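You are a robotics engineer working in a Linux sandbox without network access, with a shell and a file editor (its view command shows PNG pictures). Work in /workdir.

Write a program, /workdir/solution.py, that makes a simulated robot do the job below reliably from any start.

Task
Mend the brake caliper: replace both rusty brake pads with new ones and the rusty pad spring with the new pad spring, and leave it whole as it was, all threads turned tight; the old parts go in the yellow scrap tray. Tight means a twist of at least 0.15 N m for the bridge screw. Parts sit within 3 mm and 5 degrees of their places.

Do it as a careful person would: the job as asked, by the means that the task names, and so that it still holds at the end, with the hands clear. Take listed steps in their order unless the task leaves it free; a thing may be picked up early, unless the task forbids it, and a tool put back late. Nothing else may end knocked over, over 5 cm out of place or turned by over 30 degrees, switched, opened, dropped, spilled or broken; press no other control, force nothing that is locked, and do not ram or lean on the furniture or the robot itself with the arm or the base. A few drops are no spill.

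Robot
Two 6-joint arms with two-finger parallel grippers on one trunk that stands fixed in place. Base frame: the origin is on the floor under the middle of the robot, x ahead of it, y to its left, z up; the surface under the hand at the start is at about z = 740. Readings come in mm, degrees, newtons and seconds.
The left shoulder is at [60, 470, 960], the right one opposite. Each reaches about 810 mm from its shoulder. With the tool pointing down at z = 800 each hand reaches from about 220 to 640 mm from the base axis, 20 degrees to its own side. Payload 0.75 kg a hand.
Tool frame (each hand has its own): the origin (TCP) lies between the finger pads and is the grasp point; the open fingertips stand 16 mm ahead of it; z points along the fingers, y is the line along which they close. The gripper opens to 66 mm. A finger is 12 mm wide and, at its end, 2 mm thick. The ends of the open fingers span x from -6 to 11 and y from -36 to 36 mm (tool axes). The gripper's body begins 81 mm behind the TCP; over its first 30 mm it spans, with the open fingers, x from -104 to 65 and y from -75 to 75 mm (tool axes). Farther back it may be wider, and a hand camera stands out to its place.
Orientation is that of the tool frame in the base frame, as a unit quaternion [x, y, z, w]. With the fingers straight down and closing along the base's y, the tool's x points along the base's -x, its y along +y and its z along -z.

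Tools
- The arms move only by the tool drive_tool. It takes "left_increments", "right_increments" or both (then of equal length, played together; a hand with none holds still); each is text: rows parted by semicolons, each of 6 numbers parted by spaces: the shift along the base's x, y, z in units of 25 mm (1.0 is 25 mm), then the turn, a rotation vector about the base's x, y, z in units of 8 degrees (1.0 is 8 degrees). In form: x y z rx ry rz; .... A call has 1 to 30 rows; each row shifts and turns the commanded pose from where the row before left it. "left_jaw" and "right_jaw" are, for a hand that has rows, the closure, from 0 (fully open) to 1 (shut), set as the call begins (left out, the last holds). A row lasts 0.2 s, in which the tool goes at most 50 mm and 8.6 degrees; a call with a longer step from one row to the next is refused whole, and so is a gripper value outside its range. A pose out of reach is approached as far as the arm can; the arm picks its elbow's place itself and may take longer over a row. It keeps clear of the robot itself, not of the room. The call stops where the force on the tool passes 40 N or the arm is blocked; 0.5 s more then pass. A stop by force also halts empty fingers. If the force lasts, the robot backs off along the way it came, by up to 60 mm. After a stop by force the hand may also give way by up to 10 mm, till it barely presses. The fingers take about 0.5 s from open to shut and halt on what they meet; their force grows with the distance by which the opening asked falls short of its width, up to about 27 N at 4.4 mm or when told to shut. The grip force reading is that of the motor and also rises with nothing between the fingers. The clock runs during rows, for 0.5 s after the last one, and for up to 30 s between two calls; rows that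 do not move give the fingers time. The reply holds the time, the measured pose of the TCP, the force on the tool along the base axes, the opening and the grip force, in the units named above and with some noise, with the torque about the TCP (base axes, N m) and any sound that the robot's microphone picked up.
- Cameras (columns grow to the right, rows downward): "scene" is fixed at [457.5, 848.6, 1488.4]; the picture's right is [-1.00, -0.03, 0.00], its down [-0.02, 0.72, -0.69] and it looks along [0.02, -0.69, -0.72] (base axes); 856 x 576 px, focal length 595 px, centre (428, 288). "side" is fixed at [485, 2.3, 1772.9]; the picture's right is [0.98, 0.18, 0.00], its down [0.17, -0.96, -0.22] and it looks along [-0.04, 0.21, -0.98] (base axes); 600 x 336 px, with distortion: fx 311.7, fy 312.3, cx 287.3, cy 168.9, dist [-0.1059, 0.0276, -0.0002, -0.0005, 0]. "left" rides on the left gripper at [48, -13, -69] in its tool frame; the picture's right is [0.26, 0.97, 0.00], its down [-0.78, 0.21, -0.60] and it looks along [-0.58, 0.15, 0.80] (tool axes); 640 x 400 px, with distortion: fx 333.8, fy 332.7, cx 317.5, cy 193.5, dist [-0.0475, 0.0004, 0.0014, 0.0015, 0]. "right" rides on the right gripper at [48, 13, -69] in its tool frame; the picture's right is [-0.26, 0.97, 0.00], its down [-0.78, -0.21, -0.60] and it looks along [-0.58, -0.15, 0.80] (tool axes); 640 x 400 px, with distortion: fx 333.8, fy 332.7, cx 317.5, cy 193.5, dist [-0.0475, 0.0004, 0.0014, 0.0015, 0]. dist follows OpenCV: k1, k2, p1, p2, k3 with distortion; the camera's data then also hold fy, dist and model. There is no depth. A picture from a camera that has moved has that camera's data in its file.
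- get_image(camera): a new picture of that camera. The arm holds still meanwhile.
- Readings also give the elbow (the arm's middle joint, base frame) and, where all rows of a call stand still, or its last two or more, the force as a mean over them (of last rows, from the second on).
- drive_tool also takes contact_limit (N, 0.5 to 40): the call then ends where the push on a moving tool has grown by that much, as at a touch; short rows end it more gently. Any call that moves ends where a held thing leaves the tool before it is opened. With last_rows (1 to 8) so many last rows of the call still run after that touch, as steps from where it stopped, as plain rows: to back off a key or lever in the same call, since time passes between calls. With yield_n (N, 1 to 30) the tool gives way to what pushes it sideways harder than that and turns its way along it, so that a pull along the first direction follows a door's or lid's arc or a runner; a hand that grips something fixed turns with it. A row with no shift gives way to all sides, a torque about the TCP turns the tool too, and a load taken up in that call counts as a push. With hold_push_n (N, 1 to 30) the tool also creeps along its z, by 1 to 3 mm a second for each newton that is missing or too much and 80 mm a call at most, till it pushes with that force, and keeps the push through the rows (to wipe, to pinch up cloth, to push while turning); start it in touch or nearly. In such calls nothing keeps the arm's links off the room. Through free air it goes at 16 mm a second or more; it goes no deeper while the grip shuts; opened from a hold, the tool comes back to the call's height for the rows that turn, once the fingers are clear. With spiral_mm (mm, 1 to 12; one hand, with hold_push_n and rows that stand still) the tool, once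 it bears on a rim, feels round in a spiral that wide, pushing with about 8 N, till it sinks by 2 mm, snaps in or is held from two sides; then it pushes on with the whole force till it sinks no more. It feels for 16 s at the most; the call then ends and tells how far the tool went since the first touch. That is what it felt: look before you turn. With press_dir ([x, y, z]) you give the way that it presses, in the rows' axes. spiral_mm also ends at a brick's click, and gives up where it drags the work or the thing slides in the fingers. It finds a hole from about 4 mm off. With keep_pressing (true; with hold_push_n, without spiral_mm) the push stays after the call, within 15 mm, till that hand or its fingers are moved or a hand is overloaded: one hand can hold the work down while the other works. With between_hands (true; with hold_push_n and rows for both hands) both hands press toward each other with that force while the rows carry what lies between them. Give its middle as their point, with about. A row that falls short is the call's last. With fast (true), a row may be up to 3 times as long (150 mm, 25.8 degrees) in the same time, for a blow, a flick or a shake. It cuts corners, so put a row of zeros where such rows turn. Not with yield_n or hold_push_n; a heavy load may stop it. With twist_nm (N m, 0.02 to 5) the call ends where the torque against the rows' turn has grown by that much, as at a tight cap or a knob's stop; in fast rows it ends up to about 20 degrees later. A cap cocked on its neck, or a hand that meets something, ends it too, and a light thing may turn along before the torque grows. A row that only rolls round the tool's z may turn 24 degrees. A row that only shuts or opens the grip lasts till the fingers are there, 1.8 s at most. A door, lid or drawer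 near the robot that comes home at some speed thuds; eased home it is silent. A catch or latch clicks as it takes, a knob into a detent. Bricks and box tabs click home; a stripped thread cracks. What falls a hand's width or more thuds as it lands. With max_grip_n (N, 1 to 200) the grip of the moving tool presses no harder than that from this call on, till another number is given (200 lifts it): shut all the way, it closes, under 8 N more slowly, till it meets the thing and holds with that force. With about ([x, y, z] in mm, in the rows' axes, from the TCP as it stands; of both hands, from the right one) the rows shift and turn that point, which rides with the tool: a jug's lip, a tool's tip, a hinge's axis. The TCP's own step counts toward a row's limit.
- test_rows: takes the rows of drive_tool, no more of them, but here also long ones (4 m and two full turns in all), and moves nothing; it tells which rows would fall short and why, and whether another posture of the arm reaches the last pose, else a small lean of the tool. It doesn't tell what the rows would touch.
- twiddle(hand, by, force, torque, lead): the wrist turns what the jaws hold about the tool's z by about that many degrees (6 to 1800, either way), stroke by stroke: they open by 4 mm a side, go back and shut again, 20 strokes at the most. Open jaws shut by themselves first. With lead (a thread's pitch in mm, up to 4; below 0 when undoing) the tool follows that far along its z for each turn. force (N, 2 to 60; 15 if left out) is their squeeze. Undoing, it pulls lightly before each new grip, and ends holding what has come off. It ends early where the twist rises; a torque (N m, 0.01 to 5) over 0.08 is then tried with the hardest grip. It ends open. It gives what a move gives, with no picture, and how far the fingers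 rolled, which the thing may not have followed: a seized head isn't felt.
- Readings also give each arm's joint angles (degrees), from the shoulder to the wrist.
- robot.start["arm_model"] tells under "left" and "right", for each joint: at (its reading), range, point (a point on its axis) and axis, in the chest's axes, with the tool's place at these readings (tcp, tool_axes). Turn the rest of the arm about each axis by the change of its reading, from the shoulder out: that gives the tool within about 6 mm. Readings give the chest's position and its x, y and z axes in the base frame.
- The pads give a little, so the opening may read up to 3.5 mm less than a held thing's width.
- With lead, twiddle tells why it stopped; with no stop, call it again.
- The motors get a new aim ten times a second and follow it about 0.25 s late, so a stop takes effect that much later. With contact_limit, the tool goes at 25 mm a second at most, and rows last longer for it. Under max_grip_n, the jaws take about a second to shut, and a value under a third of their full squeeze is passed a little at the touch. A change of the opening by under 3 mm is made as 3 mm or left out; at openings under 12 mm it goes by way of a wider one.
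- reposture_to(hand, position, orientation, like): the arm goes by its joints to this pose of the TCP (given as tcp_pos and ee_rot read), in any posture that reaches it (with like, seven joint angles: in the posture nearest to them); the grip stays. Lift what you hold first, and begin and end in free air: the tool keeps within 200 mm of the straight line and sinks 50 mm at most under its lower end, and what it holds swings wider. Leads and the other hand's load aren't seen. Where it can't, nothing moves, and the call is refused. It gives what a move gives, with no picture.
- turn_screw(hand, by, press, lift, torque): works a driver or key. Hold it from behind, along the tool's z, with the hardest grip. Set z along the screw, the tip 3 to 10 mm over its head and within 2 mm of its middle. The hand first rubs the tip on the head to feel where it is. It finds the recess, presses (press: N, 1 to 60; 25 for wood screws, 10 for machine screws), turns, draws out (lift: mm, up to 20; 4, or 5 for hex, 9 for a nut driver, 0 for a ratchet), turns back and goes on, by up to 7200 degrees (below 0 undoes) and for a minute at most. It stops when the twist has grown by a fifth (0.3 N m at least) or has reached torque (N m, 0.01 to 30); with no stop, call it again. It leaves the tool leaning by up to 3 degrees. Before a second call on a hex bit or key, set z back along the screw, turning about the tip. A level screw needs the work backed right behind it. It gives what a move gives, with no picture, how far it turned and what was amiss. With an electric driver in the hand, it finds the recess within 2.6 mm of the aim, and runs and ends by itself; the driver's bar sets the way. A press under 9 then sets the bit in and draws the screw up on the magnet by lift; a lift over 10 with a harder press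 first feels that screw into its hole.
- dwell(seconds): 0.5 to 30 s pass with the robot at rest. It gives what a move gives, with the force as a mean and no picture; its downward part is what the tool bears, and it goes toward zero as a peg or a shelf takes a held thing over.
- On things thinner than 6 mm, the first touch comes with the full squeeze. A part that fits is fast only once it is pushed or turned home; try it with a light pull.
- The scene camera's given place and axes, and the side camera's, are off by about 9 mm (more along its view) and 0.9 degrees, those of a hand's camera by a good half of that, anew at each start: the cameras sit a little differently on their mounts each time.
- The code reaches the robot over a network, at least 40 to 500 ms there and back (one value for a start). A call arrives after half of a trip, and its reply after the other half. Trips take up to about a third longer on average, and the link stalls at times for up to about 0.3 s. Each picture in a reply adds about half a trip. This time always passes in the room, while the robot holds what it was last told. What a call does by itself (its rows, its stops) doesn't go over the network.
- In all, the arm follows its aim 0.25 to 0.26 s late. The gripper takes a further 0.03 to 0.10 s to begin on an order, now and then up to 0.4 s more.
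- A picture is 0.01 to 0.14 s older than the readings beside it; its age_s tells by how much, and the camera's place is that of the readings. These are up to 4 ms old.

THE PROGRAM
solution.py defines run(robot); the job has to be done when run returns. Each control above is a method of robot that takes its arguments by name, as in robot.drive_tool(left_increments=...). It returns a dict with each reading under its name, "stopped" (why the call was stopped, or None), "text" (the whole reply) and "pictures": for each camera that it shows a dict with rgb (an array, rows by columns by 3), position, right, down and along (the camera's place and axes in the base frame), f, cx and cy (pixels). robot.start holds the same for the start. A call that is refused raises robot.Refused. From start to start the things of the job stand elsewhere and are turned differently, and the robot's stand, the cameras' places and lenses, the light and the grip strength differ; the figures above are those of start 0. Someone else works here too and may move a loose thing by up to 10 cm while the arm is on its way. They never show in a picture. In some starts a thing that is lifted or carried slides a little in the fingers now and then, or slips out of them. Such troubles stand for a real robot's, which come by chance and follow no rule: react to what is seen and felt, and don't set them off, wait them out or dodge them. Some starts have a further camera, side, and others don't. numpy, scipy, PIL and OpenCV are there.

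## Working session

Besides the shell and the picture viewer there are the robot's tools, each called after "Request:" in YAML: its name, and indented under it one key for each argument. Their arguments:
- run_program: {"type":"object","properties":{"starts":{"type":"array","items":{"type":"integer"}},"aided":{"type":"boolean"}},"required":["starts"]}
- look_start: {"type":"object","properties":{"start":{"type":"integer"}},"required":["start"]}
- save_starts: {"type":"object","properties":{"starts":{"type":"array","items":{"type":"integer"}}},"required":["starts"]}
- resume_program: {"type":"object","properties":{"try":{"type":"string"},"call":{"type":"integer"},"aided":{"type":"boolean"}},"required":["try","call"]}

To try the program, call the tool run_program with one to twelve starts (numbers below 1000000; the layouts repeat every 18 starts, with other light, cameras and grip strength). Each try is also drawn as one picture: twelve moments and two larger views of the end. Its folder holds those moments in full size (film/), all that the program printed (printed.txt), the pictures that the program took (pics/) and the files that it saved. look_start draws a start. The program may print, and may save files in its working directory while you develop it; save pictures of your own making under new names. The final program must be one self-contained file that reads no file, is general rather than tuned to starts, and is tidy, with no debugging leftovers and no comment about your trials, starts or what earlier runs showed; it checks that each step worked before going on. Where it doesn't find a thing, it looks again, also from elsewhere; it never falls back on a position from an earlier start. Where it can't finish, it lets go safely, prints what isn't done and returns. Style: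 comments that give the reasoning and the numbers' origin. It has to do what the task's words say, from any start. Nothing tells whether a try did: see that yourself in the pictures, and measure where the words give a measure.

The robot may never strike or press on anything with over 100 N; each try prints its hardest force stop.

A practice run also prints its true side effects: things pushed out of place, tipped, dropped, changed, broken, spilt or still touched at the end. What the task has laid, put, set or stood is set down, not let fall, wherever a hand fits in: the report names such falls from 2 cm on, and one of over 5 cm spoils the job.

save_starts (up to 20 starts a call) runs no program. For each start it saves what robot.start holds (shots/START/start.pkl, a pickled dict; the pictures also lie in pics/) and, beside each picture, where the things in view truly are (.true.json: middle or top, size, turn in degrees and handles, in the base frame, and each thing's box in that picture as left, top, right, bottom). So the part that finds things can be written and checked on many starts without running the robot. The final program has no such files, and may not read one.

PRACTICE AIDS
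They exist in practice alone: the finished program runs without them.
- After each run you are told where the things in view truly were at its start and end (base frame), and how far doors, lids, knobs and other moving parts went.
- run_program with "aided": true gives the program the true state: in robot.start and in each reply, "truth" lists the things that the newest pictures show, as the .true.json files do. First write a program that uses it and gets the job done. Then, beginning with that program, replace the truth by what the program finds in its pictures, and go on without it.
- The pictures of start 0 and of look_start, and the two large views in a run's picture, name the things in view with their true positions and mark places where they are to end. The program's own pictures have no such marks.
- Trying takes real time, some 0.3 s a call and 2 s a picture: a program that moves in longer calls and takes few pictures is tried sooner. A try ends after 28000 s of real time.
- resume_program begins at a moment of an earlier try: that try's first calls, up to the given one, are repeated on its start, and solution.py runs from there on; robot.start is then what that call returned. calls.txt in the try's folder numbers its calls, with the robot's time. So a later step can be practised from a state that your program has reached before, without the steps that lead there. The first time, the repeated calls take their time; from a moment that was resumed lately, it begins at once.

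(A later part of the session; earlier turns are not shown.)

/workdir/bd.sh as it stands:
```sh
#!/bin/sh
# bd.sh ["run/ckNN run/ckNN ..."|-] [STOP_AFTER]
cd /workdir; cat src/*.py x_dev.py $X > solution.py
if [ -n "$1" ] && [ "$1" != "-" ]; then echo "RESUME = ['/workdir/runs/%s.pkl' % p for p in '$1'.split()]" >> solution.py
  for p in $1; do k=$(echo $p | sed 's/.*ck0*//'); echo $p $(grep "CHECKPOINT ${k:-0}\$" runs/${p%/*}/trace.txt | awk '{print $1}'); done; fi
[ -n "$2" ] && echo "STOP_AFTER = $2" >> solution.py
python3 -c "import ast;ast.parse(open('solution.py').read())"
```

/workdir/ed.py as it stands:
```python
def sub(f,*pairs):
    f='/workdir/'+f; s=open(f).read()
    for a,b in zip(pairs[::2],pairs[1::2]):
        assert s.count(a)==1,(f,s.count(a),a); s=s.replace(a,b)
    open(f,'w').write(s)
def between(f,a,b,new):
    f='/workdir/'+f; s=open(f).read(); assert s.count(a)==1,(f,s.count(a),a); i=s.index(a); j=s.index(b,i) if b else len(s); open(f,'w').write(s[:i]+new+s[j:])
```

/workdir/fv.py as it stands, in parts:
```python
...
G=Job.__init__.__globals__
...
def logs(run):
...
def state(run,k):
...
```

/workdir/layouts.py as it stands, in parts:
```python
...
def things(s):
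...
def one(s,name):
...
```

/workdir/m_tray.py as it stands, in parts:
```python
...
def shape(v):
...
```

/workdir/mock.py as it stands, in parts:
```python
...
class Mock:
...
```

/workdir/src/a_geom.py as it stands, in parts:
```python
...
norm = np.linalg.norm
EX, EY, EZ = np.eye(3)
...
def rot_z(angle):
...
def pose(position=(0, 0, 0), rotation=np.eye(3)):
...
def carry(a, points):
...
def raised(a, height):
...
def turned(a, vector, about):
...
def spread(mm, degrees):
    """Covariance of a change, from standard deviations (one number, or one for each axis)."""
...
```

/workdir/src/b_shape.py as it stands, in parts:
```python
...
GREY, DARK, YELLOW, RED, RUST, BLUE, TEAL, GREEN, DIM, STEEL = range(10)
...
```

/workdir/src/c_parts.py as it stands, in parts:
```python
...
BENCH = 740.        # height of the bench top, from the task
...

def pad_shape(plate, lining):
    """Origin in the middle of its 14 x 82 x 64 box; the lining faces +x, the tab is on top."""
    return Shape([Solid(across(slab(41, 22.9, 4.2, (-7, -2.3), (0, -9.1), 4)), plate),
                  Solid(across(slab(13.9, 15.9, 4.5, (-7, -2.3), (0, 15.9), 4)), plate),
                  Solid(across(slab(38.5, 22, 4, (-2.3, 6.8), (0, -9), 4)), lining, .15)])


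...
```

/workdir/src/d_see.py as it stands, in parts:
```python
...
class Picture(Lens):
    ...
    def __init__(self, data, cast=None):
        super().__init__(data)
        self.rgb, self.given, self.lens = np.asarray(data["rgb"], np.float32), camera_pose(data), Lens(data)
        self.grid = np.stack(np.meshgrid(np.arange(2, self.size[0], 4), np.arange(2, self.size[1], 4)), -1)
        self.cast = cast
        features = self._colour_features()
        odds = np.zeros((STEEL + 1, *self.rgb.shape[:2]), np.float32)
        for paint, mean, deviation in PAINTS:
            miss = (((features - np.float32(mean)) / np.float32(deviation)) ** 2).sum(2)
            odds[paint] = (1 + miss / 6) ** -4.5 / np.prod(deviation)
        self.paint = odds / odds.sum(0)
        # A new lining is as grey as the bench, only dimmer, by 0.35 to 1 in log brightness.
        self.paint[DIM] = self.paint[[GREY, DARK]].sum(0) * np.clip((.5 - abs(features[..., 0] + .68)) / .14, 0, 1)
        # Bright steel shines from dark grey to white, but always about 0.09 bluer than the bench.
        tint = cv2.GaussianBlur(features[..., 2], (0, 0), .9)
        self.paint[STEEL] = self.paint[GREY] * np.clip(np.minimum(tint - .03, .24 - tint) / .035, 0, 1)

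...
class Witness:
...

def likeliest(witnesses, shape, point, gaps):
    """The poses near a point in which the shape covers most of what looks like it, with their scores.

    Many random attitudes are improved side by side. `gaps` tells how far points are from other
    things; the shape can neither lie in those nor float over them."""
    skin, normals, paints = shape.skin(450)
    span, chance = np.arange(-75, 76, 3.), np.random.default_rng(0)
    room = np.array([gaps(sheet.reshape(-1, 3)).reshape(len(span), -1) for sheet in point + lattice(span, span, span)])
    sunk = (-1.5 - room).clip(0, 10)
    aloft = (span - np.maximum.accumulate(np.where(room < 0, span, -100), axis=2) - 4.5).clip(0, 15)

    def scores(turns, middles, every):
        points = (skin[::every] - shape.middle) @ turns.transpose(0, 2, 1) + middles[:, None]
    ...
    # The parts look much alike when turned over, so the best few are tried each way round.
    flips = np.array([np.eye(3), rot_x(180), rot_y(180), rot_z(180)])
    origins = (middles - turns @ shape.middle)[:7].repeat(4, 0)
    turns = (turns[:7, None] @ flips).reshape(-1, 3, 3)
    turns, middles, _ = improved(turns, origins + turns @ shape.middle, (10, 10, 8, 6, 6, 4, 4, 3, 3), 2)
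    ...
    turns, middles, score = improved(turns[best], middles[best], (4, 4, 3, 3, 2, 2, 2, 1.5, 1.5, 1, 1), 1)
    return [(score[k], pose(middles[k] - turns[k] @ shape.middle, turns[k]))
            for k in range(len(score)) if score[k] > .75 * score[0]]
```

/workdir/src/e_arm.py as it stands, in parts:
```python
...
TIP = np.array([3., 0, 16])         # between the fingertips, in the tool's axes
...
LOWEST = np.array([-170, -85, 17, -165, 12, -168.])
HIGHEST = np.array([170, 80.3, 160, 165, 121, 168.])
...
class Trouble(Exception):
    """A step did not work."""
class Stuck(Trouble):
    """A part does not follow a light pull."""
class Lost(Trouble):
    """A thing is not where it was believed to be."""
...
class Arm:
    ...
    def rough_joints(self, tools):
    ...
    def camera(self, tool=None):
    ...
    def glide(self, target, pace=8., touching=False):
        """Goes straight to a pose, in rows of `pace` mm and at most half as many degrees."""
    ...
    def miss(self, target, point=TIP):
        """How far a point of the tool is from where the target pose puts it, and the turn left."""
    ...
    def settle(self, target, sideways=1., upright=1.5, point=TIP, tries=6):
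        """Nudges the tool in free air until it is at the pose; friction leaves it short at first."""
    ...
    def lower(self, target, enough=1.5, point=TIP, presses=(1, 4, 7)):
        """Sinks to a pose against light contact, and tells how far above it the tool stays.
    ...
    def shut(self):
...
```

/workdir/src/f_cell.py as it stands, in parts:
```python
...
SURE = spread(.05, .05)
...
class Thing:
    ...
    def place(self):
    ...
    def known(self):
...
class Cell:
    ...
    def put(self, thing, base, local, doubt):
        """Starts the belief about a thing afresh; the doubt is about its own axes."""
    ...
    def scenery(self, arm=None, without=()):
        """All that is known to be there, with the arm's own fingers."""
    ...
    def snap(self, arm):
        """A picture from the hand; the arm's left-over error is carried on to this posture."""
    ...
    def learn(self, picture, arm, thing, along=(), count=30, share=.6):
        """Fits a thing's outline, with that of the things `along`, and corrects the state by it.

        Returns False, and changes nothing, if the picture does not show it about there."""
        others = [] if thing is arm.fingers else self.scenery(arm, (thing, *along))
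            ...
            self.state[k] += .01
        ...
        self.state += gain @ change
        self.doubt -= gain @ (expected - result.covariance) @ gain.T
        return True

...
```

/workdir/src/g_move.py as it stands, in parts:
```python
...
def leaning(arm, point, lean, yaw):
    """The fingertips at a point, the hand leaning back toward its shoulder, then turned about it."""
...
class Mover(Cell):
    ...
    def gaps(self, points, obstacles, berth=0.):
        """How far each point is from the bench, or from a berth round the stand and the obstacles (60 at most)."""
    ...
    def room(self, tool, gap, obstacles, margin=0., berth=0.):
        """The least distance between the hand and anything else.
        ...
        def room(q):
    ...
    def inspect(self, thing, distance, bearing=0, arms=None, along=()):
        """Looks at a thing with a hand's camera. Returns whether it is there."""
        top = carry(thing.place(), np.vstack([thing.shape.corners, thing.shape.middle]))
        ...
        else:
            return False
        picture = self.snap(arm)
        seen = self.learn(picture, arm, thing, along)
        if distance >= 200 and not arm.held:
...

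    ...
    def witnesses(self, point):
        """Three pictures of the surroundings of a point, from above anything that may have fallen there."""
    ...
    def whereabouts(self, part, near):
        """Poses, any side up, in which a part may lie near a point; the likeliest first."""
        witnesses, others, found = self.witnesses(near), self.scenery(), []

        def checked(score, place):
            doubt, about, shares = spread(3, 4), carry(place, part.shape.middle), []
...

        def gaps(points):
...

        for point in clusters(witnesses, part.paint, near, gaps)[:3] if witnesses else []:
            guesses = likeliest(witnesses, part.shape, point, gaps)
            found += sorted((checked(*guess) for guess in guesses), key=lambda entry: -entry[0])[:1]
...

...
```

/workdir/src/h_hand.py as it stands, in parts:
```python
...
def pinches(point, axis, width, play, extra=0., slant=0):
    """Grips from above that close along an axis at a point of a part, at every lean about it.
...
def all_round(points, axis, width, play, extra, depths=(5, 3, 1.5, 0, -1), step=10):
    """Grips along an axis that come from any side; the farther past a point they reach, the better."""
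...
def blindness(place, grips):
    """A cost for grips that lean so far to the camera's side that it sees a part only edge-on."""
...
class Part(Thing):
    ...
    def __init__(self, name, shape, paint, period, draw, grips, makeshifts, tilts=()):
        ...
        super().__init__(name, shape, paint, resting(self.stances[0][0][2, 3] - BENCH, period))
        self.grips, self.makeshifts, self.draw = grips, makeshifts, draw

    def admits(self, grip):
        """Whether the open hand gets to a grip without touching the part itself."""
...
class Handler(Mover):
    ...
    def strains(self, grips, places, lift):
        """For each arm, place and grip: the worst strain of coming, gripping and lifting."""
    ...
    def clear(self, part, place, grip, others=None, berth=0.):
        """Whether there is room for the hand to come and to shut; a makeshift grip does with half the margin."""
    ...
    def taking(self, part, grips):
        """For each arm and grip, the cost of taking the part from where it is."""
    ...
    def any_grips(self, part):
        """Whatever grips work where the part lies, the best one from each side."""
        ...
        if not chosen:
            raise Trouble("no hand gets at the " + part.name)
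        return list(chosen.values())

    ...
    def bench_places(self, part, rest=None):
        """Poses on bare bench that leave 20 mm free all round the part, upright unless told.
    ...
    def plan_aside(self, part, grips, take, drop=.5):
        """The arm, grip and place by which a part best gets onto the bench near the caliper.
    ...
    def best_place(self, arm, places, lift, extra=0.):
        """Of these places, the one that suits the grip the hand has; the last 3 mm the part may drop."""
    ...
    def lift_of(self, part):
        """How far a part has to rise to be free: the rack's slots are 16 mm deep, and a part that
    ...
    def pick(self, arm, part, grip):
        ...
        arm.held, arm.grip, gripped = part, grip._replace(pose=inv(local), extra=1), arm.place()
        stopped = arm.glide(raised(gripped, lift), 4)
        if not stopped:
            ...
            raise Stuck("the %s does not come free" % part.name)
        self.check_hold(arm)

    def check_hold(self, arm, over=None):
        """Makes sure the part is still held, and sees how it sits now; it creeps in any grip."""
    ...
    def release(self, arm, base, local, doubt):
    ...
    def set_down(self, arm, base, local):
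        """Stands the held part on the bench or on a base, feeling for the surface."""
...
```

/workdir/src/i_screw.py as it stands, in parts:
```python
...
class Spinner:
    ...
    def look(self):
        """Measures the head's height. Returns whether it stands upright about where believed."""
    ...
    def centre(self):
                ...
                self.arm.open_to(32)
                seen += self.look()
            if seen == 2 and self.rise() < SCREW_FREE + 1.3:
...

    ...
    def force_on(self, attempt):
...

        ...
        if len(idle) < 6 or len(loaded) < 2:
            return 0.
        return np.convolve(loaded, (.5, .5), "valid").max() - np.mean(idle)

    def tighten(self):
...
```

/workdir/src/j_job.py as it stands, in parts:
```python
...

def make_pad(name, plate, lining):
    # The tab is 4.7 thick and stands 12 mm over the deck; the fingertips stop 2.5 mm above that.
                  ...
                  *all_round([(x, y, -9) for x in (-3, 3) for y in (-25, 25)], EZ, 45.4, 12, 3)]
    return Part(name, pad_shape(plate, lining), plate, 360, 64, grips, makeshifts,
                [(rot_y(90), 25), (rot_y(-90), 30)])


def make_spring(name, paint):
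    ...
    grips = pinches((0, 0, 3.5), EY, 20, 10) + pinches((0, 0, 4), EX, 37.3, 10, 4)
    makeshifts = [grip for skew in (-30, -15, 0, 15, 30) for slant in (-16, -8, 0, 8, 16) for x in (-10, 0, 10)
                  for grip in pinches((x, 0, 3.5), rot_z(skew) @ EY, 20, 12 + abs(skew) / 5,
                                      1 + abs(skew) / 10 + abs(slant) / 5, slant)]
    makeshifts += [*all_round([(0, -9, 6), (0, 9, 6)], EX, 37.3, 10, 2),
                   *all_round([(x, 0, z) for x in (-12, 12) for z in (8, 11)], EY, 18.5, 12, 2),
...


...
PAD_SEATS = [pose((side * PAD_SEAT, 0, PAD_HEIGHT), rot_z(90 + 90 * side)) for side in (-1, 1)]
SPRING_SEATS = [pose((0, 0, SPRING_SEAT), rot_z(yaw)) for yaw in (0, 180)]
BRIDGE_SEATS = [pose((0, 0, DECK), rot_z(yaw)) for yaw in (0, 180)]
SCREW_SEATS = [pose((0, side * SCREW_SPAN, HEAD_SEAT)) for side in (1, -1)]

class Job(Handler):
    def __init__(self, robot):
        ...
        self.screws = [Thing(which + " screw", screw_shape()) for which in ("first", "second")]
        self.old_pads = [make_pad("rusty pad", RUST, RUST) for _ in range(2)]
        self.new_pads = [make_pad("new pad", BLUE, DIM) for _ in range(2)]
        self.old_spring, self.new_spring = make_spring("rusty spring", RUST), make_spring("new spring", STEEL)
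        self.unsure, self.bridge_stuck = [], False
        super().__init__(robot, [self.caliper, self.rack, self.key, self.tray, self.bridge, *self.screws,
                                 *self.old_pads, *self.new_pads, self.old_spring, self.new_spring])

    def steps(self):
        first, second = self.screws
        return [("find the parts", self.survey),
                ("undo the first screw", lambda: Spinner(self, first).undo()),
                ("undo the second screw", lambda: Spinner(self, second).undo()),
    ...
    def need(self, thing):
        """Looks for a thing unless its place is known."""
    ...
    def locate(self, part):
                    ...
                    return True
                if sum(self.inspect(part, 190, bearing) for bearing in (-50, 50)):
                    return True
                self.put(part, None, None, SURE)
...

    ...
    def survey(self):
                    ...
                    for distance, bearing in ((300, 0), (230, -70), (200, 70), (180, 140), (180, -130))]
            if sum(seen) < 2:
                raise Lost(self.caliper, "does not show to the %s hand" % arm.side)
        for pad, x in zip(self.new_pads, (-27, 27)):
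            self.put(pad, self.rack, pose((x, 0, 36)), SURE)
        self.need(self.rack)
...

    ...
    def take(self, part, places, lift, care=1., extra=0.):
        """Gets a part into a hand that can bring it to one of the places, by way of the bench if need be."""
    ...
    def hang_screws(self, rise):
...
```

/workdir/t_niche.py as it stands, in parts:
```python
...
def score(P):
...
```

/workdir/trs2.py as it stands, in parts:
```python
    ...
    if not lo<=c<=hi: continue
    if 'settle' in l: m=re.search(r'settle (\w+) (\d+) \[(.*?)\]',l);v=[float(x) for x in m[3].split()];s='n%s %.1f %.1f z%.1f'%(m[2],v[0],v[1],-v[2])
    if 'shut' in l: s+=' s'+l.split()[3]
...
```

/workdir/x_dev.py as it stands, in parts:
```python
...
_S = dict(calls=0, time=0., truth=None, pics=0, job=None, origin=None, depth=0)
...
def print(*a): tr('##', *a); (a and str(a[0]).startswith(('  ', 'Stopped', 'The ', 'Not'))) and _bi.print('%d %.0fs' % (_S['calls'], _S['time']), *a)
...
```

View /workdir/v/a.png

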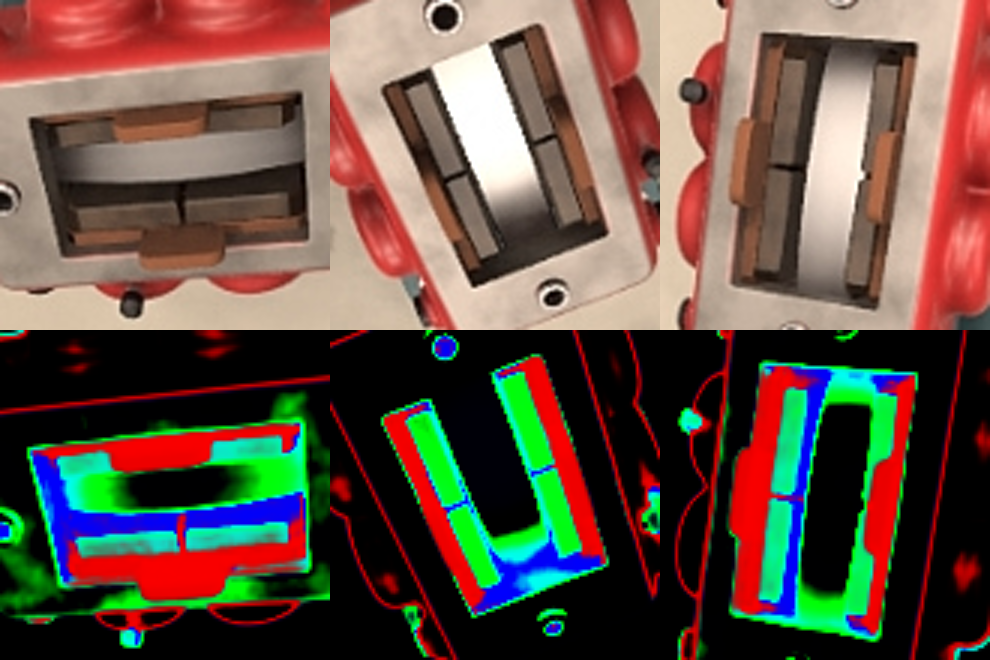

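```bash
cd /workdir && cat > t_refit.py <<'E'
from fv import *
name=sys.argv[1];out=[]
for run in sys.argv[2:]:
    d,job=logs(run);row=[]
    for k,f in enumerate(d['fits']):
        if f['thing'] is not None and job.things[f['thing']].name==name:
            job,p,arm,thing,f=state(run,k);last=[]
            G['fit']=lambda *a,_f=fit,**k:(last.append(_f(*a,**k)),last[-1])[1]
            was=thing.place();ok=job.learn(p,arm,thing,**f['k']);G['fit']=fit
            row.append('%s%s%d/%.0f'%('' if ok else '!','c' if thing.base is job.caliper else 'h' if thing.base is arm else 'b',last[-1].count,100*last[-1].share))
    print(run,' '.join(row))
E
R="039_start2 039_start34 039_start0 039_start21 039_start11"; python3 t_refit.py "rusty pad" $R
python3 - <<'E'
from ed import *
sub('src/j_job.py','make_pad("rusty pad", RUST, RUST)','make_pad("rusty pad", RUST)','make_pad("new pad", BLUE, DIM)','make_pad("new pad", BLUE)','def make_pad(name, plate, lining):','def make_pad(name, plate):','pad_shape(plate, lining), plate','pad_shape(plate), plate')
sub('src/c_parts.py','def pad_shape(plate, lining):','def pad_shape(plate):','(0, -9), 4)), lining, .15)','(0, -9), 4)), DIM, .15)')
sub('src/d_see.py','# A new lining is as grey','# A lining is as grey')
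E
./bd.sh; python3 t_refit.py "rusty pad" $R; python3 wv.py 039_start2:0; python3 t_niche.py
```

```text
039_start2 !c17/43 c34/64 !c32/57 !c19/61 !c20/42 !b29/59 !b32/58
039_start34 c22/100 !c36/58 !c39/52 c21/100 c40/61 !c35/48 h38/86 h49/93 h50/96 c25/90 c45/91 c45/96 h25/93 h45/96 b49/100 b51/100 b58/100 h43/98 h40/95 h42/100
039_start0 c39/77 c49/78 c39/77 h62/98 h55/94 h56/94 c22/89 c44/95 c55/93 h59/92 h89/97 h87/94
039_start21 c24/100 c37/69 c45/76 h45/96 h47/98 h50/96 !c11/34 c29/66 !c21/49 h42/78 h51/88 h51/88
039_start11 c23/95 !c28/47 !c36/47 h24/79 h39/84 h37/82 c35/94 c47/93 c47/94 h35/95 h44/94 b41/99 b51/100 b53/98 h33/97 h35/100 h35/100
039_start2 c81/92 c94/87 c93/86 !c22/39 !c26/39 b30/62 !b35/52
039_start34 c48/94 c68/64 !c82/52 c51/91 c75/64 !c86/54 h46/83 h68/95 h64/96 c55/91 c51/83 c48/79 h25/80 h46/88 b84/100 b80/99 b102/99 h47/94 h40/88 h42/93
039_start0 c83/96 c91/91 c82/83 h90/85 h95/87 h92/85 c63/92 c91/96 c96/92 h73/89 h91/91 h87/90
039_start21 c38/90 c73/68 c74/74 h52/92 h63/97 h69/98 c81/96 c92/95 c78/83 h77/79 h77/70 h75/70
039_start11 c50/91 !c55/51 !c82/50 h35/77 h46/79 h44/77 c62/93 c56/85 c49/85 h34/77 h44/85 b77/99 b76/99 b65/96 h33/90 h35/92 h35/92
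039_start2:0 3s true ([494.0, 50.0, 816.0], 0) clusters [[501.0, 51.0, 832.0]] found [([495.0, 53.0, 814.0], [0.01, -0.11, 0.99])]
0 [ 0.01  0.09 -0.    0.13] [0.09 0.13 0.02 0.26]
5 [ 0.    0.11 -0.    0.15] [0.07 0.13 0.02 0.29]
10 [-0.01  0.15  0.    0.15] [0.04 0.13 0.02 0.32]
20 [-0.03  0.21  0.01  0.18] [-0.03  0.14  0.01  0.4 ]
[0.06 0.12 0.03 0.26]
```

```bash
cd /workdir && cat mock.py dev.py | cut -c1-240 | head -90
```

```text
from dev import *
import dev
from layouts import one
G=Job.__init__.__globals__
class Mock:
    class Refused(Exception): pass
    def __init__(s,n):
        s.start=pickle.load(open('shots/%d/start.pkl'%n,'rb'));s.r={k:v for k,v in s.start.items() if k!='pictures'};s.r['stopped']=None;s.r['text']='';s.cmd={};s.q={};s.calls=0;s.rows=0
    def set(s,side,T):
        a=s.job.arms[side=='right'];s.cmd[side]=T;q=a.inverse(T)-SAG;q=s.q[side]=np.clip(s.q.get(side,q),q-FRICTION,q+FRICTION)
        T=a.forward(q);s.r[side+'_tcp_pos']=T[:3,3];s.r[side+'_ee_rot']=Rotation.from_matrix(T[:3,:3]).as_quat();return dict(s.r)
    def reposture_to(s,hand,position,orientation,like): return s.set(hand,pose(position,Rotation.from_quat(orientation).as_matrix()))
    def drive_tool(s,**k):
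        side='left' if 'left_increments' in k else 'right';T=s.cmd[side];s.calls+=1
        for row in k[side+'_increments'].split(';'):
            T=motion(np.array(row.split(),float)*(25,25,25,8,8,8),T[:3,3])@T;s.rows+=1;s.set(side,T)
        if side+'_jaw' in k: s.r[side+'_finger_gap']=max(66*(1-k[side+'_jaw']),s.want if k[side+'_jaw']==1 else 0)
        return s.set(side,T)
def trial(n,spring=None):
    m=Mock(n);j=Job(m);m.job=j;c=np.array(one(n,'pad bridge')['centre'][:2]);sp=one(n,'new pad spring');log=[]
    P=lambda xy,yaw=0:pose((*xy,BENCH),rot_z(yaw))
    T={j.caliper:P(c),j.rack:P(c+(50,-260)),j.key:P(c+(-155,-314)),j.tray:P(c+(10,280),2),j.new_spring:P(sp['centre'][:2],sp['yaw']+90) if spring is None else P(spring[:2],spring[2])}
    def find(thing,tries=0):
        j.put(thing,None,T[thing],SURE)
        j.inspect(thing,200+1.2*thing.shape.radius);return True
    j.find=find;j.learn=lambda *a,**k:True;j.snap=lambda a:None;j.shows_paint=lambda *a:True;j.sort_out_pads=lambda:None;j.bare=lambda p:np.ones(len(p),bool)
    j.inspect=lambda t,d,b=0,arms=None,along=():bool(j.view(np.r_[t.place()[:2,3],carry(t.place(),t.shape.corners)[:,2].max()],d,b,arms) or print('noview',t.name,d,b))
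    pick=j.pick;sd=j.set_down;hv=j.hover
    lean=lambda a:angle_between(a.place()[:3,2],-EZ)
    def pk(a,p,g): m.want=g.width;x=g.extra;pick(a,p,g);log.append('%s%s%d/%d'%(a.side[0].upper(),'x'*int(x>0),lean(a),a.joints[2]))
    def sdn(a,b,l):
        sd(a,b,l);log.append('>%s/%d'%('tray' if b else '(%d,%d)'%tuple(l[:2,3]),a.joints[2]))
    def hov(a,s,h): r=hv(a,s,h);log.append('>seat/%d'%a.joints[2]);return r
    j.pick,j.set_down,j.hover=pk,sdn,hov
    t0=time.time()
    for name,step in j.steps():
        if 'screw' in name:
            if 'undo' in name: s=Spinner(j,j.screws['second' in name]);s.come_down();s.swing(s.low);s.swing(s.high);s.leave();log.append('%s%d:%d'%(s.arm.side[0].upper(),s.lean,s.high-s.low))
            continue
        try: step();log.append('|')
        except Trouble as e: log.append('FAIL %s: %s'%(name,e));break
    print(n,c,' '.join(log),'%ds %dcalls %drows'%(time.time()-t0,m.calls,m.rows),flush=True)
if __name__=='__main__':
    for n in map(int,sys.argv[1:]): trial(n)
import glob,pickle,json,os,sys,time
import numpy as np
np.set_printoptions(precision=2,suppress=True,linewidth=200)
def load(names=None):
    g={}
    for f in sorted(glob.glob('/workdir/src/*.py')):
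        if names is None or os.path.basename(f)[0] in names: exec(compile(open(f).read(),f,'exec'),g)
    return g
globals().update({k:v for k,v in load().items() if not k.startswith('__')})
from mont import mont
from zoom import zoom
def overlay(pic,cam,things,others=(),s=2,crop=None,gamma=.8,):
    im=(255*(pic.rgb[...,::-1]/255.)**gamma).astype(np.uint8)
    im=cv2.resize(im,None,fx=s,fy=s,interpolation=cv2.INTER_CUBIC)
    l=Outline(pic,cam,things,others,most=1000)
    if len(l.points):
        o,w=l.edges(4); ok=((abs(o)<1.2)&(w>.2)).any(1)
        for p,k in zip(l.pixels,ok): cv2.circle(im,tuple(np.int32(((p+.5)*s-.5)*16)),14,(0,255,0) if k else (255,0,255),-1,cv2.LINE_AA,4)
    if crop: x,y,w,h=[int(c*s) for c in crop]; im=im[y:y+h,x:x+w]
    return im
def tool_of(r,h): return pose(r[h+'_tcp_pos'],Rotation.from_quat(r[h+'_ee_rot']).as_matrix())
```

```bash
cd /workdir && python3 - <<'E'
from ed import *
sub('src/d_see.py','def likeliest(witnesses, shape, point, gaps):','def likeliest(witnesses, shape, point, gaps, niches):',
'''things; the shape can neither lie in those nor float over them."""''','''things; the shape can neither lie in those nor float over them. A pose in a close slot is hard
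    to hit on by chance, so the `niches` that take the shape are tried as they are, and preferred."""''',
'''    return [(score[k], pose(middles[k]''','''    for niche in niches:
        if norm(carry(niche, shape.middle) - point) < 45:
            worth = scores(niche[None, :3, :3], carry(niche, shape.middle)[None], 1)[0]
            if worth > .8 * score[0]:
                return [(worth, niche)]
    return [(score[k], pose(middles[k]''')
sub('src/g_move.py','''            guesses = likeliest(witnesses, part.shape, point, gaps)''','''            guesses = likeliest(witnesses, part.shape, point, gaps, niches)''',
'''        witnesses, others, found = self.witnesses(near), self.scenery(), []
''','''        witnesses, others, found = self.witnesses(near), self.scenery(), []
        niches = [base.place() @ local for base, local in part.niches if base.known()]
''','''        """Looks at a thing with a hand's camera. Returns whether it is there."""''','''        """Looks at a thing with a hand's camera. Returns what learn() does."""''',
'''        else:
            return False
        picture = self.snap(arm)''','''        else:
            return 0.
        picture = self.snap(arm)''')
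sub('src/f_cell.py','''        Returns False, and changes nothing, if the picture does not show it about there."""''','''        Returns the share of the outline that agreed; 0, and no change, if it does not show about there."""''',
'''> 60:
            return False''','''> 60:
            return 0.''','''@ gain.T
        return True''','''@ gain.T
        return result.share''')
sub('src/h_hand.py','''        self.grips, self.makeshifts, self.draw = grips, makeshifts, draw
''','''        self.grips, self.makeshifts, self.draw = grips, makeshifts, draw
        self.niches = []    # bases, and poses in them, that hold it closely
''')
between('src/h_hand.py','''        stopped = arm.glide(raised(gripped, lift), 4)''','''        self.check_hold(arm)

    def check_hold''','''        # A pad may cant and wedge in its slot; lifting in stages keeps the pull under about 20 N.
        for height in np.linspace(0, lift, int(lift / 40) + 2)[1:]:
            stopped = arm.glide(raised(gripped, height), 4) or arm.miss(raised(gripped, height))[2] > 20
            if stopped:
                break
        else:
            arm.settle(raised(gripped, lift), 4, 4, tries=3)
        if stopped or arm.miss(raised(gripped, lift))[2] > 6:
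            arm.lower(gripped)
            self.release(arm, *rest, spread(1.5, 2))
            raise Stuck("the %s does not come free" % part.name)
''')
sub('src/i_screw.py','seen += self.look()','seen += self.look() > 0')
sub('src/j_job.py','if sum(seen) < 2:','if np.count_nonzero(seen) < 2:','''for bearing in (-50, 50)):
                    return True''','''for bearing in (-50, 50)) > .8:
                    return True''',
'''        self.unsure, self.bridge_stuck = [], False
''','''        self.unsure, self.bridge_stuck = [], False
        for parts, seats in (([self.bridge], BRIDGE_SEATS), ([self.old_spring, self.new_spring], SPRING_SEATS),
                             (self.old_pads + self.new_pads, PAD_SEATS)):
            for part in parts:
                part.niches += [(self.caliper, seat) for seat in seats]
        for pad in self.new_pads:
            pad.niches += [(self.rack, slot @ pose(rotation=rot_z(yaw))) for slot in RACK_SLOTS for yaw in (0, 180)]
''','''SCREW_SEATS = [''','''RACK_SLOTS = [pose((x, 0, 36)) for x in (-27, 27)]
SCREW_SEATS = [''','''        for pad, x in zip(self.new_pads, (-27, 27)):
            self.put(pad, self.rack, pose((x, 0, 36)), SURE)''','''        for pad, slot in zip(self.new_pads, RACK_SLOTS):
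            self.put(pad, self.rack, slot, SURE)''')
E
./bd.sh; python3 wv.py 039_start2:0 039_start19:0 032_start15:0 032_start15:1 032_start7:0
cat > t_holes.py <<'E'
# where on the bench can a fallen part not be gripped?  t_holes.py layout kind
from mock import *
def world(n):
    m=Mock(n);j=Job(m);m.job=j;c=np.array(one(n,'pad bridge')['centre'][:2]);P=lambda xy,yaw=0:pose((*xy,BENCH),rot_z(yaw))
    for t,T in {j.caliper:P(c),j.rack:P(c+(50,-260)),j.key:P(c+(-155,-314)),j.tray:P(c+(10,280),2)}.items(): j.put(t,None,T,SURE)
    j.floor=BENCH;j.bare=lambda p:np.ones(len(p),bool);return j,c
def can(j,part):
    grips,here=[*part.grips,*part.makeshifts],part.place()
    costs=j.strains(grips,here[None],j.lift_of(part)).min(0)[0]+blindness(here,grips)
    for g in np.argsort(costs)[:np.isfinite(costs).sum()]:
        if j.clear(part,here,grips[g]) and part.admits(grips[g]): return True
    return False
if __name__=='__main__':
  j,c=world(int(sys.argv[1]));kind=sys.argv[2];part=j.new_spring if kind[0]=='s' else j.new_pads[0];rest=part.stances[int(kind[1:])][0]
  print(sys.argv[1:],c)
  for x in range(295,720,30):
    row=''
    for y in range(int(c[1])-330,int(c[1])+181,30):
        n=ok=0
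        for yaw in (0,45,90,135):
            P=pose((x,y,0),rot_z(yaw+180*(y%60>0)))@rest
            j.put(part,None,P,SURE)
            if j.gaps(carry(P,part.shape.spots[::4])+EZ,j.scenery(without=[part])).min()<0: continue
            n+=1;ok+=can(j,part)
        row+=' #' if n==0 else ' .' if ok==n else ' %d'%(n-ok)
    print(x,row,flush=True)
E
export OMP_NUM_THREADS=1 OPENBLAS_NUM_THREADS=1; (timeout 500 python3 t_holes.py 1 s0 > m1.txt) & timeout 500 python3 t_holes.py 2 s0 > m2.txt; wait; paste m1.txt m2.txt
```

```text
039_start2:0 2s true ([494.0, 50.0, 816.0], 0) clusters [[501.0, 51.0, 832.0]] found [([496.0, 51.0, 813.0], [-0.0, 0.01, 1.0])]
039_start19:0 7s true ([589.0, -128.0, 746.0], 0) clusters [[599.0, -136.0, 742.0], [479.0, -166.0, 820.0]] found [([592.0, -129.0, 747.0], [0.0, 0.0, 1.0]), ([476.0, -156.0, 822.0], [-0.17, 0.0, 0.98])]
032_start15:0 2s true ([412.0, -65.0, 772.0], 0) clusters [[415.0, -60.0, 760.0]] found [([416.0, -67.0, 771.0], [-0.0, 0.01, 1.0])]
032_start15:1 2s true ([412.0, -83.0, 749.0], 3) clusters [[412.0, -83.0, 742.0]] found [([416.0, -84.0, 747.0], [0.03, -0.04, 1.0])]
['1', 's0'] [ 475. -150.]	['2', 's0'] [475.  50.]
295  # # # # # # . . . . . . . . . . . .	295  # # # # # # . . . . . . . . . . . .
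325  # # # # # # . . . . . . . . . . . .	325  # # # # # # . . . . . . . . . . . .
355  . . . . . . . . . . . . . . . . . .	355  . . . . . . . . . . . . . . . . . .
385  . . . . . . . . . . . . . . . . . .	385  . . . . . . . . . . . . . . . . . .
415  . . . . . . . # # # # # # # # # . #	415  . . . . . . . # # # # # # # # # . #
445  . . . . . . . # # # # # # # # # . #	445  . . . . . . . # # # # # # # # # . #
475  # # # # # . . # # # # # # # # # . #	475  # # # # # . . # # # # # # # # # . #
505  # # # # # # . # # # # # # # # # . #	505  # # # # # # . # # # # # # # # # . #
535  # # # # # # . # # # # # # # # # 1 #	535  # # # # # # . # # # # # # # # # . #
565  # # # # # # . . . . . . . . 1 2 1 #	565  # # # # # # . . . 1 1 1 1 . . . . #
595  . . . . . . . . . . . . . 4 4 4 3 1	595  . . . . . . . . . 2 4 4 . . . . . .
625  . . . . . . . . . . . . . 3 4 4 4 4	625  . . . . . . . . . 4 4 4 1 . . . . .
655  . . . . . . . . . . . . . 1 3 4 4 4	655  . . . . . . . . 4 4 4 3 . . . . . .
685  . . . . . . . . . . . . . 4 4 4 4 4	685  . . . . . . 2 4 4 4 4 4 4 1 . . . .
715  . . . . . . . . . . 1 2 4 4 4 4 4 4	715  . . . . 2 4 4 4 4 4 4 4 4 4 4 2 . .Traceback (most recent call last):
  File "/workdir/wv.py", line 15, in <module>
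    run,k=a.split(':');job,part,ws,w=witnesses(run,int(k));job.witnesses=lambda p:ws;t0=time.time()
                                     ~~~~~~~~~^^^^^^^^^^^^
  File "/workdir/wv.py", line 4, in witnesses
    d,job=logs(run);w=d['wit'][k];restore(job,w['st']);part=job.things[w.get('thing',0)];part.last=w['point'];job.floor=BENCH
                      ~~~~~~~~^^^
IndexError: list index out of range
```

```bash
cd /workdir && cat > t_h2.py <<'E'
from t_holes import *
j,c=world(1);part=j.new_spring;arm=j.arms[1];print(arm.links,arm.shoulder, j.robot.start['arm_model']['right']['range'])
obs=j.scenery()
for x,y in ((589,-128),(595,-90),(625,-60),(595,-30)):
  for z in (4,12):
    best=[]
    for lean in range(10,66,3):
      for az in range(-60,61,10):
        for roll in range(0,360,15):
            T=leaning(arm,np.array([x,y,740.+z]),lean,0);T=turned(T,EZ*az,np.array([x,y,740.]));tip=carry(T,TIP);T=turned(T,T[:3,2]*roll,tip)
            q=arm.rough_joints(T)
            if (q>LOWEST).all() and (q<HIGHEST).all(): best.append((j.room(raised(T,0),30,obs+[],0) if 0 else 0,lean,az,roll,q,T))
    j.floor=0
    r=sorted([(j.room(b[5],30,obs),*b[1:5]) for b in best],key=lambda b:-b[0])[:3]
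    print(x,y,z,[('%.1f'%b[0],b[1:4],b[4][1:3].round().tolist()) for b in r])
E
python3 t_h2.py
```

```text
[np.float64(305.83410535779035), np.float64(299.9239070164298), np.float64(199.72596225829028)] [  60. -470.  960.] [[-175.0, 175.0], [-104.0, 70.0], [0.0, 0.0], [2.0, 178.0], [-175.0, 175.0], [-105.0, 126.0], [-175.0, 175.0]]
589 -128 4 [('13.4', (31, 60, 300), [77.0, 33.0]), ('12.9', (22, 60, 285), [79.0, 25.0]), ('12.4', (34, 60, 300), [76.0, 35.0])]
589 -128 12 [('22.2', (19, 60, 285), [80.0, 21.0]), ('20.5', (22, 60, 285), [78.0, 25.0]), ('17.6', (16, 50, 270), [78.0, 25.0])]
595 -90 4 [('5.2', (31, 50, 285), [80.0, 26.0]), ('4.8', (40, 50, 300), [78.0, 35.0]), ('4.5', (55, 50, 45), [79.0, 40.0])]
595 -90 12 [('13.2', (31, 50, 285), [79.0, 27.0]), ('12.0', (22, 40, 270), [80.0, 22.0]), ('9.7', (34, 50, 285), [78.0, 30.0])]
625 -60 4 [('6.0', (43, 30, 105), [79.0, 34.0]), ('4.9', (49, 30, 120), [78.0, 40.0]), ('4.7', (52, 30, 30), [77.0, 42.0])]
625 -60 12 [('8.9', (40, 30, 105), [79.0, 30.0]), ('6.9', (40, 30, 15), [79.0, 29.0]), ('6.7', (43, 30, 105), [78.0, 34.0])]
595 -30 4 [('-2.8', (31, -20, 105), [80.0, 27.0]), ('-3.2', (31, 0, 45), [78.0, 31.0]), ('-3.3', (28, 0, 225), [80.0, 26.0])]
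595 -30 12 [('1.5', (31, -20, 15), [80.0, 25.0]), ('1.1', (31, -20, 285), [80.0, 25.0]), ('0.8', (28, -10, 210), [80.0, 25.0])]
```

```bash
cd /workdir && python3 - <<'E'
from ed import *
between('src/j_job.py','''    makeshifts = [grip for skew in (-30''','''    makeshifts += [*all_round([(0, -9, 6)''','''    # A skew grip turns the spring square to the fingers as they shut.
    makeshifts = [grip for axis, width, skews in ((EY, 20, (0, 15, -15, 28, -28, 40, -40)), (EX, 37.3, (0, 20, -20)))
                  for skew in skews for slant in (-16, -8, 0, 8, 16) for along in (-10, 0, 10)[::1 + (width > 20)]
                  for grip in pinches(rot_z(90) @ axis * along + EZ * 3, rot_z(skew) @ axis, width,
                                      12 + (skew / 11) ** 2, 1 + abs(skew) / 10 + (slant / 7) ** 2 + width // 30, slant)]
''')
sub('src/j_job.py','for along in (-10, 0, 10)[::1 + (width > 20)]','for along in ((-10, 0, 10) if width == 20 else (0,))')
E
export OMP_NUM_THREADS=1 OPENBLAS_NUM_THREADS=1; sed -i 's/range(295,720,30)/range(535,720,30)/' t_holes.py; (timeout 500 python3 t_holes.py 1 s0 > m1.txt) & timeout 500 python3 t_holes.py 2 s0 > m2.txt; wait; paste m1.txt m2.txt
cat > t_h2.py <<'E'
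from t_holes import *
j,c=world(1);part=j.new_spring
for x,y,yaw in ((593,-133,22),(589,-128,48),(589,-128,70),(589,-128,0),(589,-128,-30),(589,-128,-60),(589,-128,90)):
    j.put(part,None,pose((x,y,740),rot_z(yaw)),SURE);t0=time.time()
    try: g=j.any_grips(part);a,g,p=j.plan_aside(part,g,j.taking(part,g));T=part.place()@g.pose;print(yaw,g.width,'%.1f %.1f'%(g.opening,g.extra),carry(g.pose,TIP),'closing',g.pose[:3,1],a.rough_joints(T).round(),'%.0fs'%(time.time()-t0))
    except Trouble as e: print(yaw,e,'%.0fs'%(time.time()-t0))
E
python3 t_h2.py
```

```text
['1', 's0'] [ 475. -150.]	['2', 's0'] [475.  50.]
535  # # # # # # . # # # # # # # # # 1 #	535  # # # # # # . # # # # # # # # # . #
565  # # # # # # . . . . . . . . 1 1 1 #	565  # # # # # # . . . 1 1 1 1 . . . . #
595  . . . . . . . . . . . . . 3 4 4 3 1	595  . . . . . . . . . 2 4 4 . . . . . .
625  . . . . . . . . . . . . . 2 4 4 4 4	625  . . . . . . . . . 4 4 3 . . . . . .
655  . . . . . . . . . . . . . . 3 4 4 4	655  . . . . . . . . 4 4 4 3 . . . . . .
685  . . . . . . . . . . . . . 4 4 4 4 4	685  . . . . . . 2 4 4 4 4 4 4 . . . . .
715  . . . . . . . . . . . 1 4 4 4 4 4 4	715  . . . . 1 4 4 4 4 4 4 4 4 4 4 . . .
22 20 33.9 3.8 [-10.     0.     5.57] closing [-0.26 -0.96 -0.14] [  32.   71.   39.    4.   58. -156.] 8s
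48 20 45.2 6.3 [-10.     0.     6.21] closing [-0.64 -0.76 -0.14] [  32.   71.   39.    4.   58. -157.] 7s
70 37.3 52.6 5.3 [0.   0.   6.62] closing [-0.93 -0.34 -0.14] [  33.   74.   34.    1.   60. -147.] 4s
0 20 32.0 2.3 [-10.     0.     5.47] closing [ 0.   -0.99 -0.14] [  33.   71.   39.    1.   57. -147.] 4s
-30 20 38.5 5.1 [0.   0.   5.83] closing [ 0.46 -0.87 -0.14] [  33.   74.   34.    1.   60. -145.] 3s
-60 37.3 52.6 5.3 [0.   0.   6.62] closing [ 0.93 -0.34 -0.14] [  32.   74.   33.    4.   61. -159.] 3s
90 37.3 49.3 3.3 [0.   0.   6.43] closing [-0.99  0.   -0.14] [  33.   74.   34.    1.   60. -147.] 4s
```

```bash
cd /workdir && python3 - <<'E'
from ed import *
sub('src/h_hand.py','''raise Trouble("no hand gets at the " + part.name)''','''raise Lost(part, "lies where no hand gets at it")''')
E
cat > x_carry.py <<'E'


# ---- carries parts to and fro, to practise ----
def _carry(job, part, rng):
    job.need(part); places = job.bench_places(part); goal = rng.uniform((330, -250), (420, 250))
    extra = norm(places[:, :2, 3] - goal, axis=1) / 30 + rng.random(len(places))
    arm = job.take(part, places, 25, extra=extra)
    if part is job.bridge: job.hang_screws(0)
    job.set_down(arm, None, job.best_place(arm, places, 25, extra))
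    if part is job.bridge: job.hang_screws(9)
def _carry_steps(self):
    rng = np.random.default_rng(0); _S['k'] = 20
    return [('carry', lambda p=p: _carry(self, p, rng)) for p in [self.bridge, self.bridge, self.new_spring] * 6]
Job.steps = _carry_steps
E
X=x_carry.py ./bd.sh "039_start0/ck04 039_start2/ck04 032_start7/ck04 032_start15/ck04"
```

```text
039_start0/ck04 329
039_start2/ck04 407
032_start7/ck04 375
032_start15/ck04 380
```

Request:
resume_program:
  try: "039_start0"
  call: 329
  aided: true

```text
start 0: the program ran to its end; ended at 2074 s after 630 calls; force stops 0; side effects: none; picture: runs/040_start0/film.png
truly, at the start (base frame, mm): new brake pad middle [498.0, -110.0, 776.0], turned -90.0 degrees; new brake pad middle [552.0, -110.0, 776.0], turned -90.0 degrees; new pad spring middle [417.0, -27.0, 746.0], turned 41.0 degrees; pad bridge middle [475.0, 150.0, 844.0], turned -90.0 degrees; bridge screw middle [475.0, 206.0, 843.0], turned -90.0 degrees; bridge screw middle [475.0, 94.0, 843.0], turned -90.0 degrees; rusty brake pad middle [456.0, 150.0, 816.0], turned -90.0 degrees; rusty brake pad middle [493.0, 150.0, 816.0], turned 90.0 degrees; rusty pad spring middle [475.0, 150.0, 836.0], turned -90.0 degrees; scrap top [485.0, 430.0, 744.0], turned -88.0 degrees; green t-handle hex key middle [320.0, -164.0, 800.0], turned -180.0 degrees; yellow scrap tray middle [485.0, 430.0, 760.0], turned -88.0 degrees
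truly, at the end (base frame, mm): new brake pad middle [498.0, -110.0, 776.0], turned -90.0 degrees; new brake pad middle [552.0, -110.0, 776.0], turned -90.0 degrees; new pad spring middle [401.0, -73.0, 746.0], turned -30.0 degrees; pad bridge middle [321.0, 1.0, 753.0], turned 47.0 degrees; bridge screw middle [275.0, -33.0, 751.0], turned -132.0 degrees; bridge screw middle [353.0, 48.0, 751.0], turned -87.0 degrees; rusty brake pad middle [456.0, 150.0, 816.0], turned -90.0 degrees; rusty brake pad middle [493.0, 150.0, 816.0], turned 90.0 degrees; rusty pad spring middle [475.0, 150.0, 836.0], turned -90.0 degrees; scrap top [485.0, 430.0, 744.0], turned -88.0 degrees; green t-handle hex key middle [320.0, -164.0, 800.0], turned -180.0 degrees; yellow scrap tray middle [485.0, 430.0, 760.0], turned -88.0 degrees
resume 039_start0/ck04.pkl 3.2
474 1012s   the new spring is not where it was; trying again
663 1370s   the bridge is not where it was; trying again
748 1518s   the bridge is not where it was; trying again
767 1567s   the bridge lies where no hand gets at it; trying again
784 1611s   the bridge lies where no hand gets at it; trying again
803 1661s   the bridge lies where no hand gets at it; trying again
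822 1710s   the bridge lies where no hand gets at it; trying again
841 1761s   the bridge lies where no hand gets at it; trying again
860 1811s   the bridge lies where no hand gets at it; trying again
880 1862s   the bridge lies where no hand gets at it; trying again
898 1912s   the bridge lies where no hand gets at it; trying again
917 1961s   the bridge lies where no hand gets at it; trying again
936 2012s   the bridge lies where no hand gets at it; trying again
955 2061s Stopped, since the bridge lies where no hand gets at it. Not done: carry; carry; carry; carry; carry; carry.
calls 958 pics 136 sim 2074s real 670s cpu 164s
```

Request:
resume_program:
  try: "039_start2"
  call: 407
  aided: true

```text
start 2: the program ran to its end; ended at 1698 s after 449 calls; force stops 0; side effects: none; picture: runs/041_start2/film.png
truly, at the start (base frame, mm): new brake pad middle [498.0, -210.0, 776.0], turned -90.0 degrees; new brake pad middle [552.0, -210.0, 776.0], turned -90.0 degrees; new pad spring middle [699.0, -262.0, 746.0], turned -103.0 degrees; pad bridge middle [475.0, 50.0, 844.0], turned -90.0 degrees; bridge screw middle [475.0, 106.0, 843.0], turned -90.0 degrees; bridge screw middle [475.0, -6.0, 843.0], turned -90.0 degrees; rusty brake pad middle [456.0, 50.0, 816.0], turned -90.0 degrees; rusty brake pad middle [494.0, 50.0, 816.0], turned 90.0 degrees; rusty pad spring middle [475.0, 50.0, 836.0], turned -90.0 degrees; scrap top [485.0, 330.0, 744.0], turned -88.0 degrees; yellow scrap tray middle [485.0, 330.0, 760.0], turned -88.0 degrees; green t-handle hex key middle [320.0, -264.0, 800.0], turned -180.0 degrees
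truly, at the end (base frame, mm): new brake pad middle [498.0, -210.0, 776.0], turned -90.0 degrees; new brake pad middle [552.0, -210.0, 776.0], turned -90.0 degrees; new pad spring middle [419.0, -125.0, 746.0], turned -90.0 degrees; pad bridge middle [419.0, -277.0, 748.0], turned 110.0 degrees; bridge screw middle [439.0, -328.0, 756.0], turned 168.0 degrees; bridge screw middle [400.0, -223.0, 756.0], turned -93.0 degrees; rusty brake pad middle [456.0, 50.0, 816.0], turned -90.0 degrees; rusty brake pad middle [493.0, 50.0, 816.0], turned 90.0 degrees; rusty pad spring middle [475.0, 51.0, 836.0], turned -90.0 degrees; scrap top [485.0, 330.0, 744.0], turned -88.0 degrees; green t-handle hex key middle [320.0, -264.0, 800.0], turned -180.0 degrees; yellow scrap tray middle [485.0, 330.0, 760.0], turned -88.0 degrees
resume 039_start2/ck04.pkl 2.8
853 1688s The caliper is mended.
calls 855 pics 90 sim 1698s real 411s cpu 70s
```

Request:
resume_program:
  try: "032_start7"
  call: 375
  aided: true

```text
start 7: the program ran to its end; ended at 1930 s after 498 calls; force stops 0; side effects: none; picture: runs/042_start7/film.png
truly, at the start (base frame, mm): new brake pad middle [498.0, -210.0, 776.0], turned -90.0 degrees; new brake pad middle [552.0, -210.0, 776.0], turned -90.0 degrees; new pad spring middle [375.0, 91.0, 746.0], turned 59.0 degrees; pad bridge middle [475.0, 50.0, 844.0], turned -90.0 degrees; bridge screw middle [475.0, 106.0, 843.0], turned -90.0 degrees; bridge screw middle [475.0, -6.0, 843.0], turned -90.0 degrees; rusty brake pad middle [456.0, 50.0, 816.0], turned -90.0 degrees; rusty brake pad middle [494.0, 50.0, 816.0], turned 90.0 degrees; rusty pad spring middle [475.0, 50.0, 836.0], turned -90.0 degrees; scrap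 top [485.0, 330.0, 744.0], turned -88.0 degrees; green t-handle hex key middle [320.0, -264.0, 800.0], turned -180.0 degrees; yellow scrap tray middle [485.0, 330.0, 760.0], turned -88.0 degrees; caliper leaflet middle [729.0, -30.0, 873.0], turned -96.0 degrees
truly, at the end (base frame, mm): new brake pad middle [498.0, -210.0, 776.0], turned -90.0 degrees; new brake pad middle [552.0, -210.0, 776.0], turned -90.0 degrees; new pad spring middle [342.0, 224.0, 746.0], turned -71.0 degrees; pad bridge middle [393.0, -171.0, 748.0], turned -90.0 degrees; bridge screw middle [392.0, -115.0, 756.0], turned 16.0 degrees; bridge screw middle [392.0, -228.0, 757.0], turned -24.0 degrees; rusty brake pad middle [456.0, 50.0, 816.0], turned -90.0 degrees; rusty brake pad middle [494.0, 50.0, 816.0], turned 90.0 degrees; rusty pad spring middle [475.0, 50.0, 836.0], turned -90.0 degrees; scrap top [485.0, 330.0, 744.0], turned -88.0 degrees; green t-handle hex key middle [320.0, -264.0, 800.0], turned -180.0 degrees; yellow scrap tray middle [485.0, 330.0, 760.0], turned -88.0 degrees
resume 032_start7/ck04.pkl 3.1
870 1920s The caliper is mended.
calls 872 pics 90 sim 1930s real 536s cpu 79s
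```

Request:
resume_program:
  try: "032_start15"
  call: 380
  aided: true

```text
start 15: the program ran to its end; ended at 4406 s after 1504 calls; force stops 5, the hardest at 45 N; side effects: none; picture: runs/043_start15/film.png
truly, at the start (base frame, mm): new brake pad middle [548.0, -160.0, 776.0], turned -90.0 degrees; new brake pad middle [602.0, -160.0, 776.0], turned -90.0 degrees; new pad spring middle [456.0, -286.0, 746.0], turned 57.0 degrees; pad bridge middle [525.0, 100.0, 844.0], turned -90.0 degrees; bridge screw middle [525.0, 156.0, 843.0], turned -90.0 degrees; bridge screw middle [525.0, 44.0, 843.0], turned -90.0 degrees; rusty brake pad middle [506.0, 100.0, 816.0], turned -90.0 degrees; rusty brake pad middle [544.0, 100.0, 816.0], turned 90.0 degrees; rusty pad spring middle [525.0, 100.0, 836.0], turned -90.0 degrees; scrap top [535.0, 380.0, 744.0], turned -88.0 degrees; green t-handle hex key middle [370.0, -214.0, 800.0], turned -180.0 degrees
truly, at the end (base frame, mm): new brake pad middle [548.0, -160.0, 776.0], turned -90.0 degrees; new brake pad middle [602.0, -160.0, 776.0], turned -90.0 degrees; new pad spring middle [467.0, -172.0, 746.0], turned 70.0 degrees; pad bridge middle [373.0, -114.0, 776.0], turned -169.0 degrees; bridge screw middle [319.0, -124.0, 775.0], turned -57.0 degrees; rusty brake pad middle [506.0, 100.0, 816.0], turned -90.0 degrees; rusty brake pad middle [544.0, 100.0, 816.0], turned 90.0 degrees; rusty pad spring middle [525.0, 100.0, 836.0], turned -90.0 degrees; scrap top [535.0, 380.0, 744.0], turned -88.0 degrees; green t-handle hex key middle [370.0, -214.0, 800.0], turned -180.0 degrees; yellow scrap tray middle [535.0, 380.0, 760.0], turned -88.0 degrees
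resume 032_start15/ck04.pkl 3.1
478 1000s   the bridge is not where it was; trying again
600 1290s   the bridge is not where it was; trying again
719 1581s   the bridge is not where it was; trying again
871 1978s   the bridge is not where it was; trying again
990 2263s   the bridge is not where it was; trying again
1110 2556s   the bridge is not where it was; trying again
1231 2851s   the bridge is not where it was; trying again
1350 3129s   the bridge is not where it was; trying again
1470 3417s   the bridge is not where it was; trying again
1590 3699s   the bridge is not where it was; trying again
1756 4102s   the bridge lies where no hand gets at it; trying again
1881 4396s Stopped, since the bridge is not where it was. Not done: carry; carry; carry; carry; carry; carry; carry; carry; carry; carry; carry; carry; carry; carry; carry.
calls 1883 pics 411 sim 4406s real 1483s cpu 288s
```

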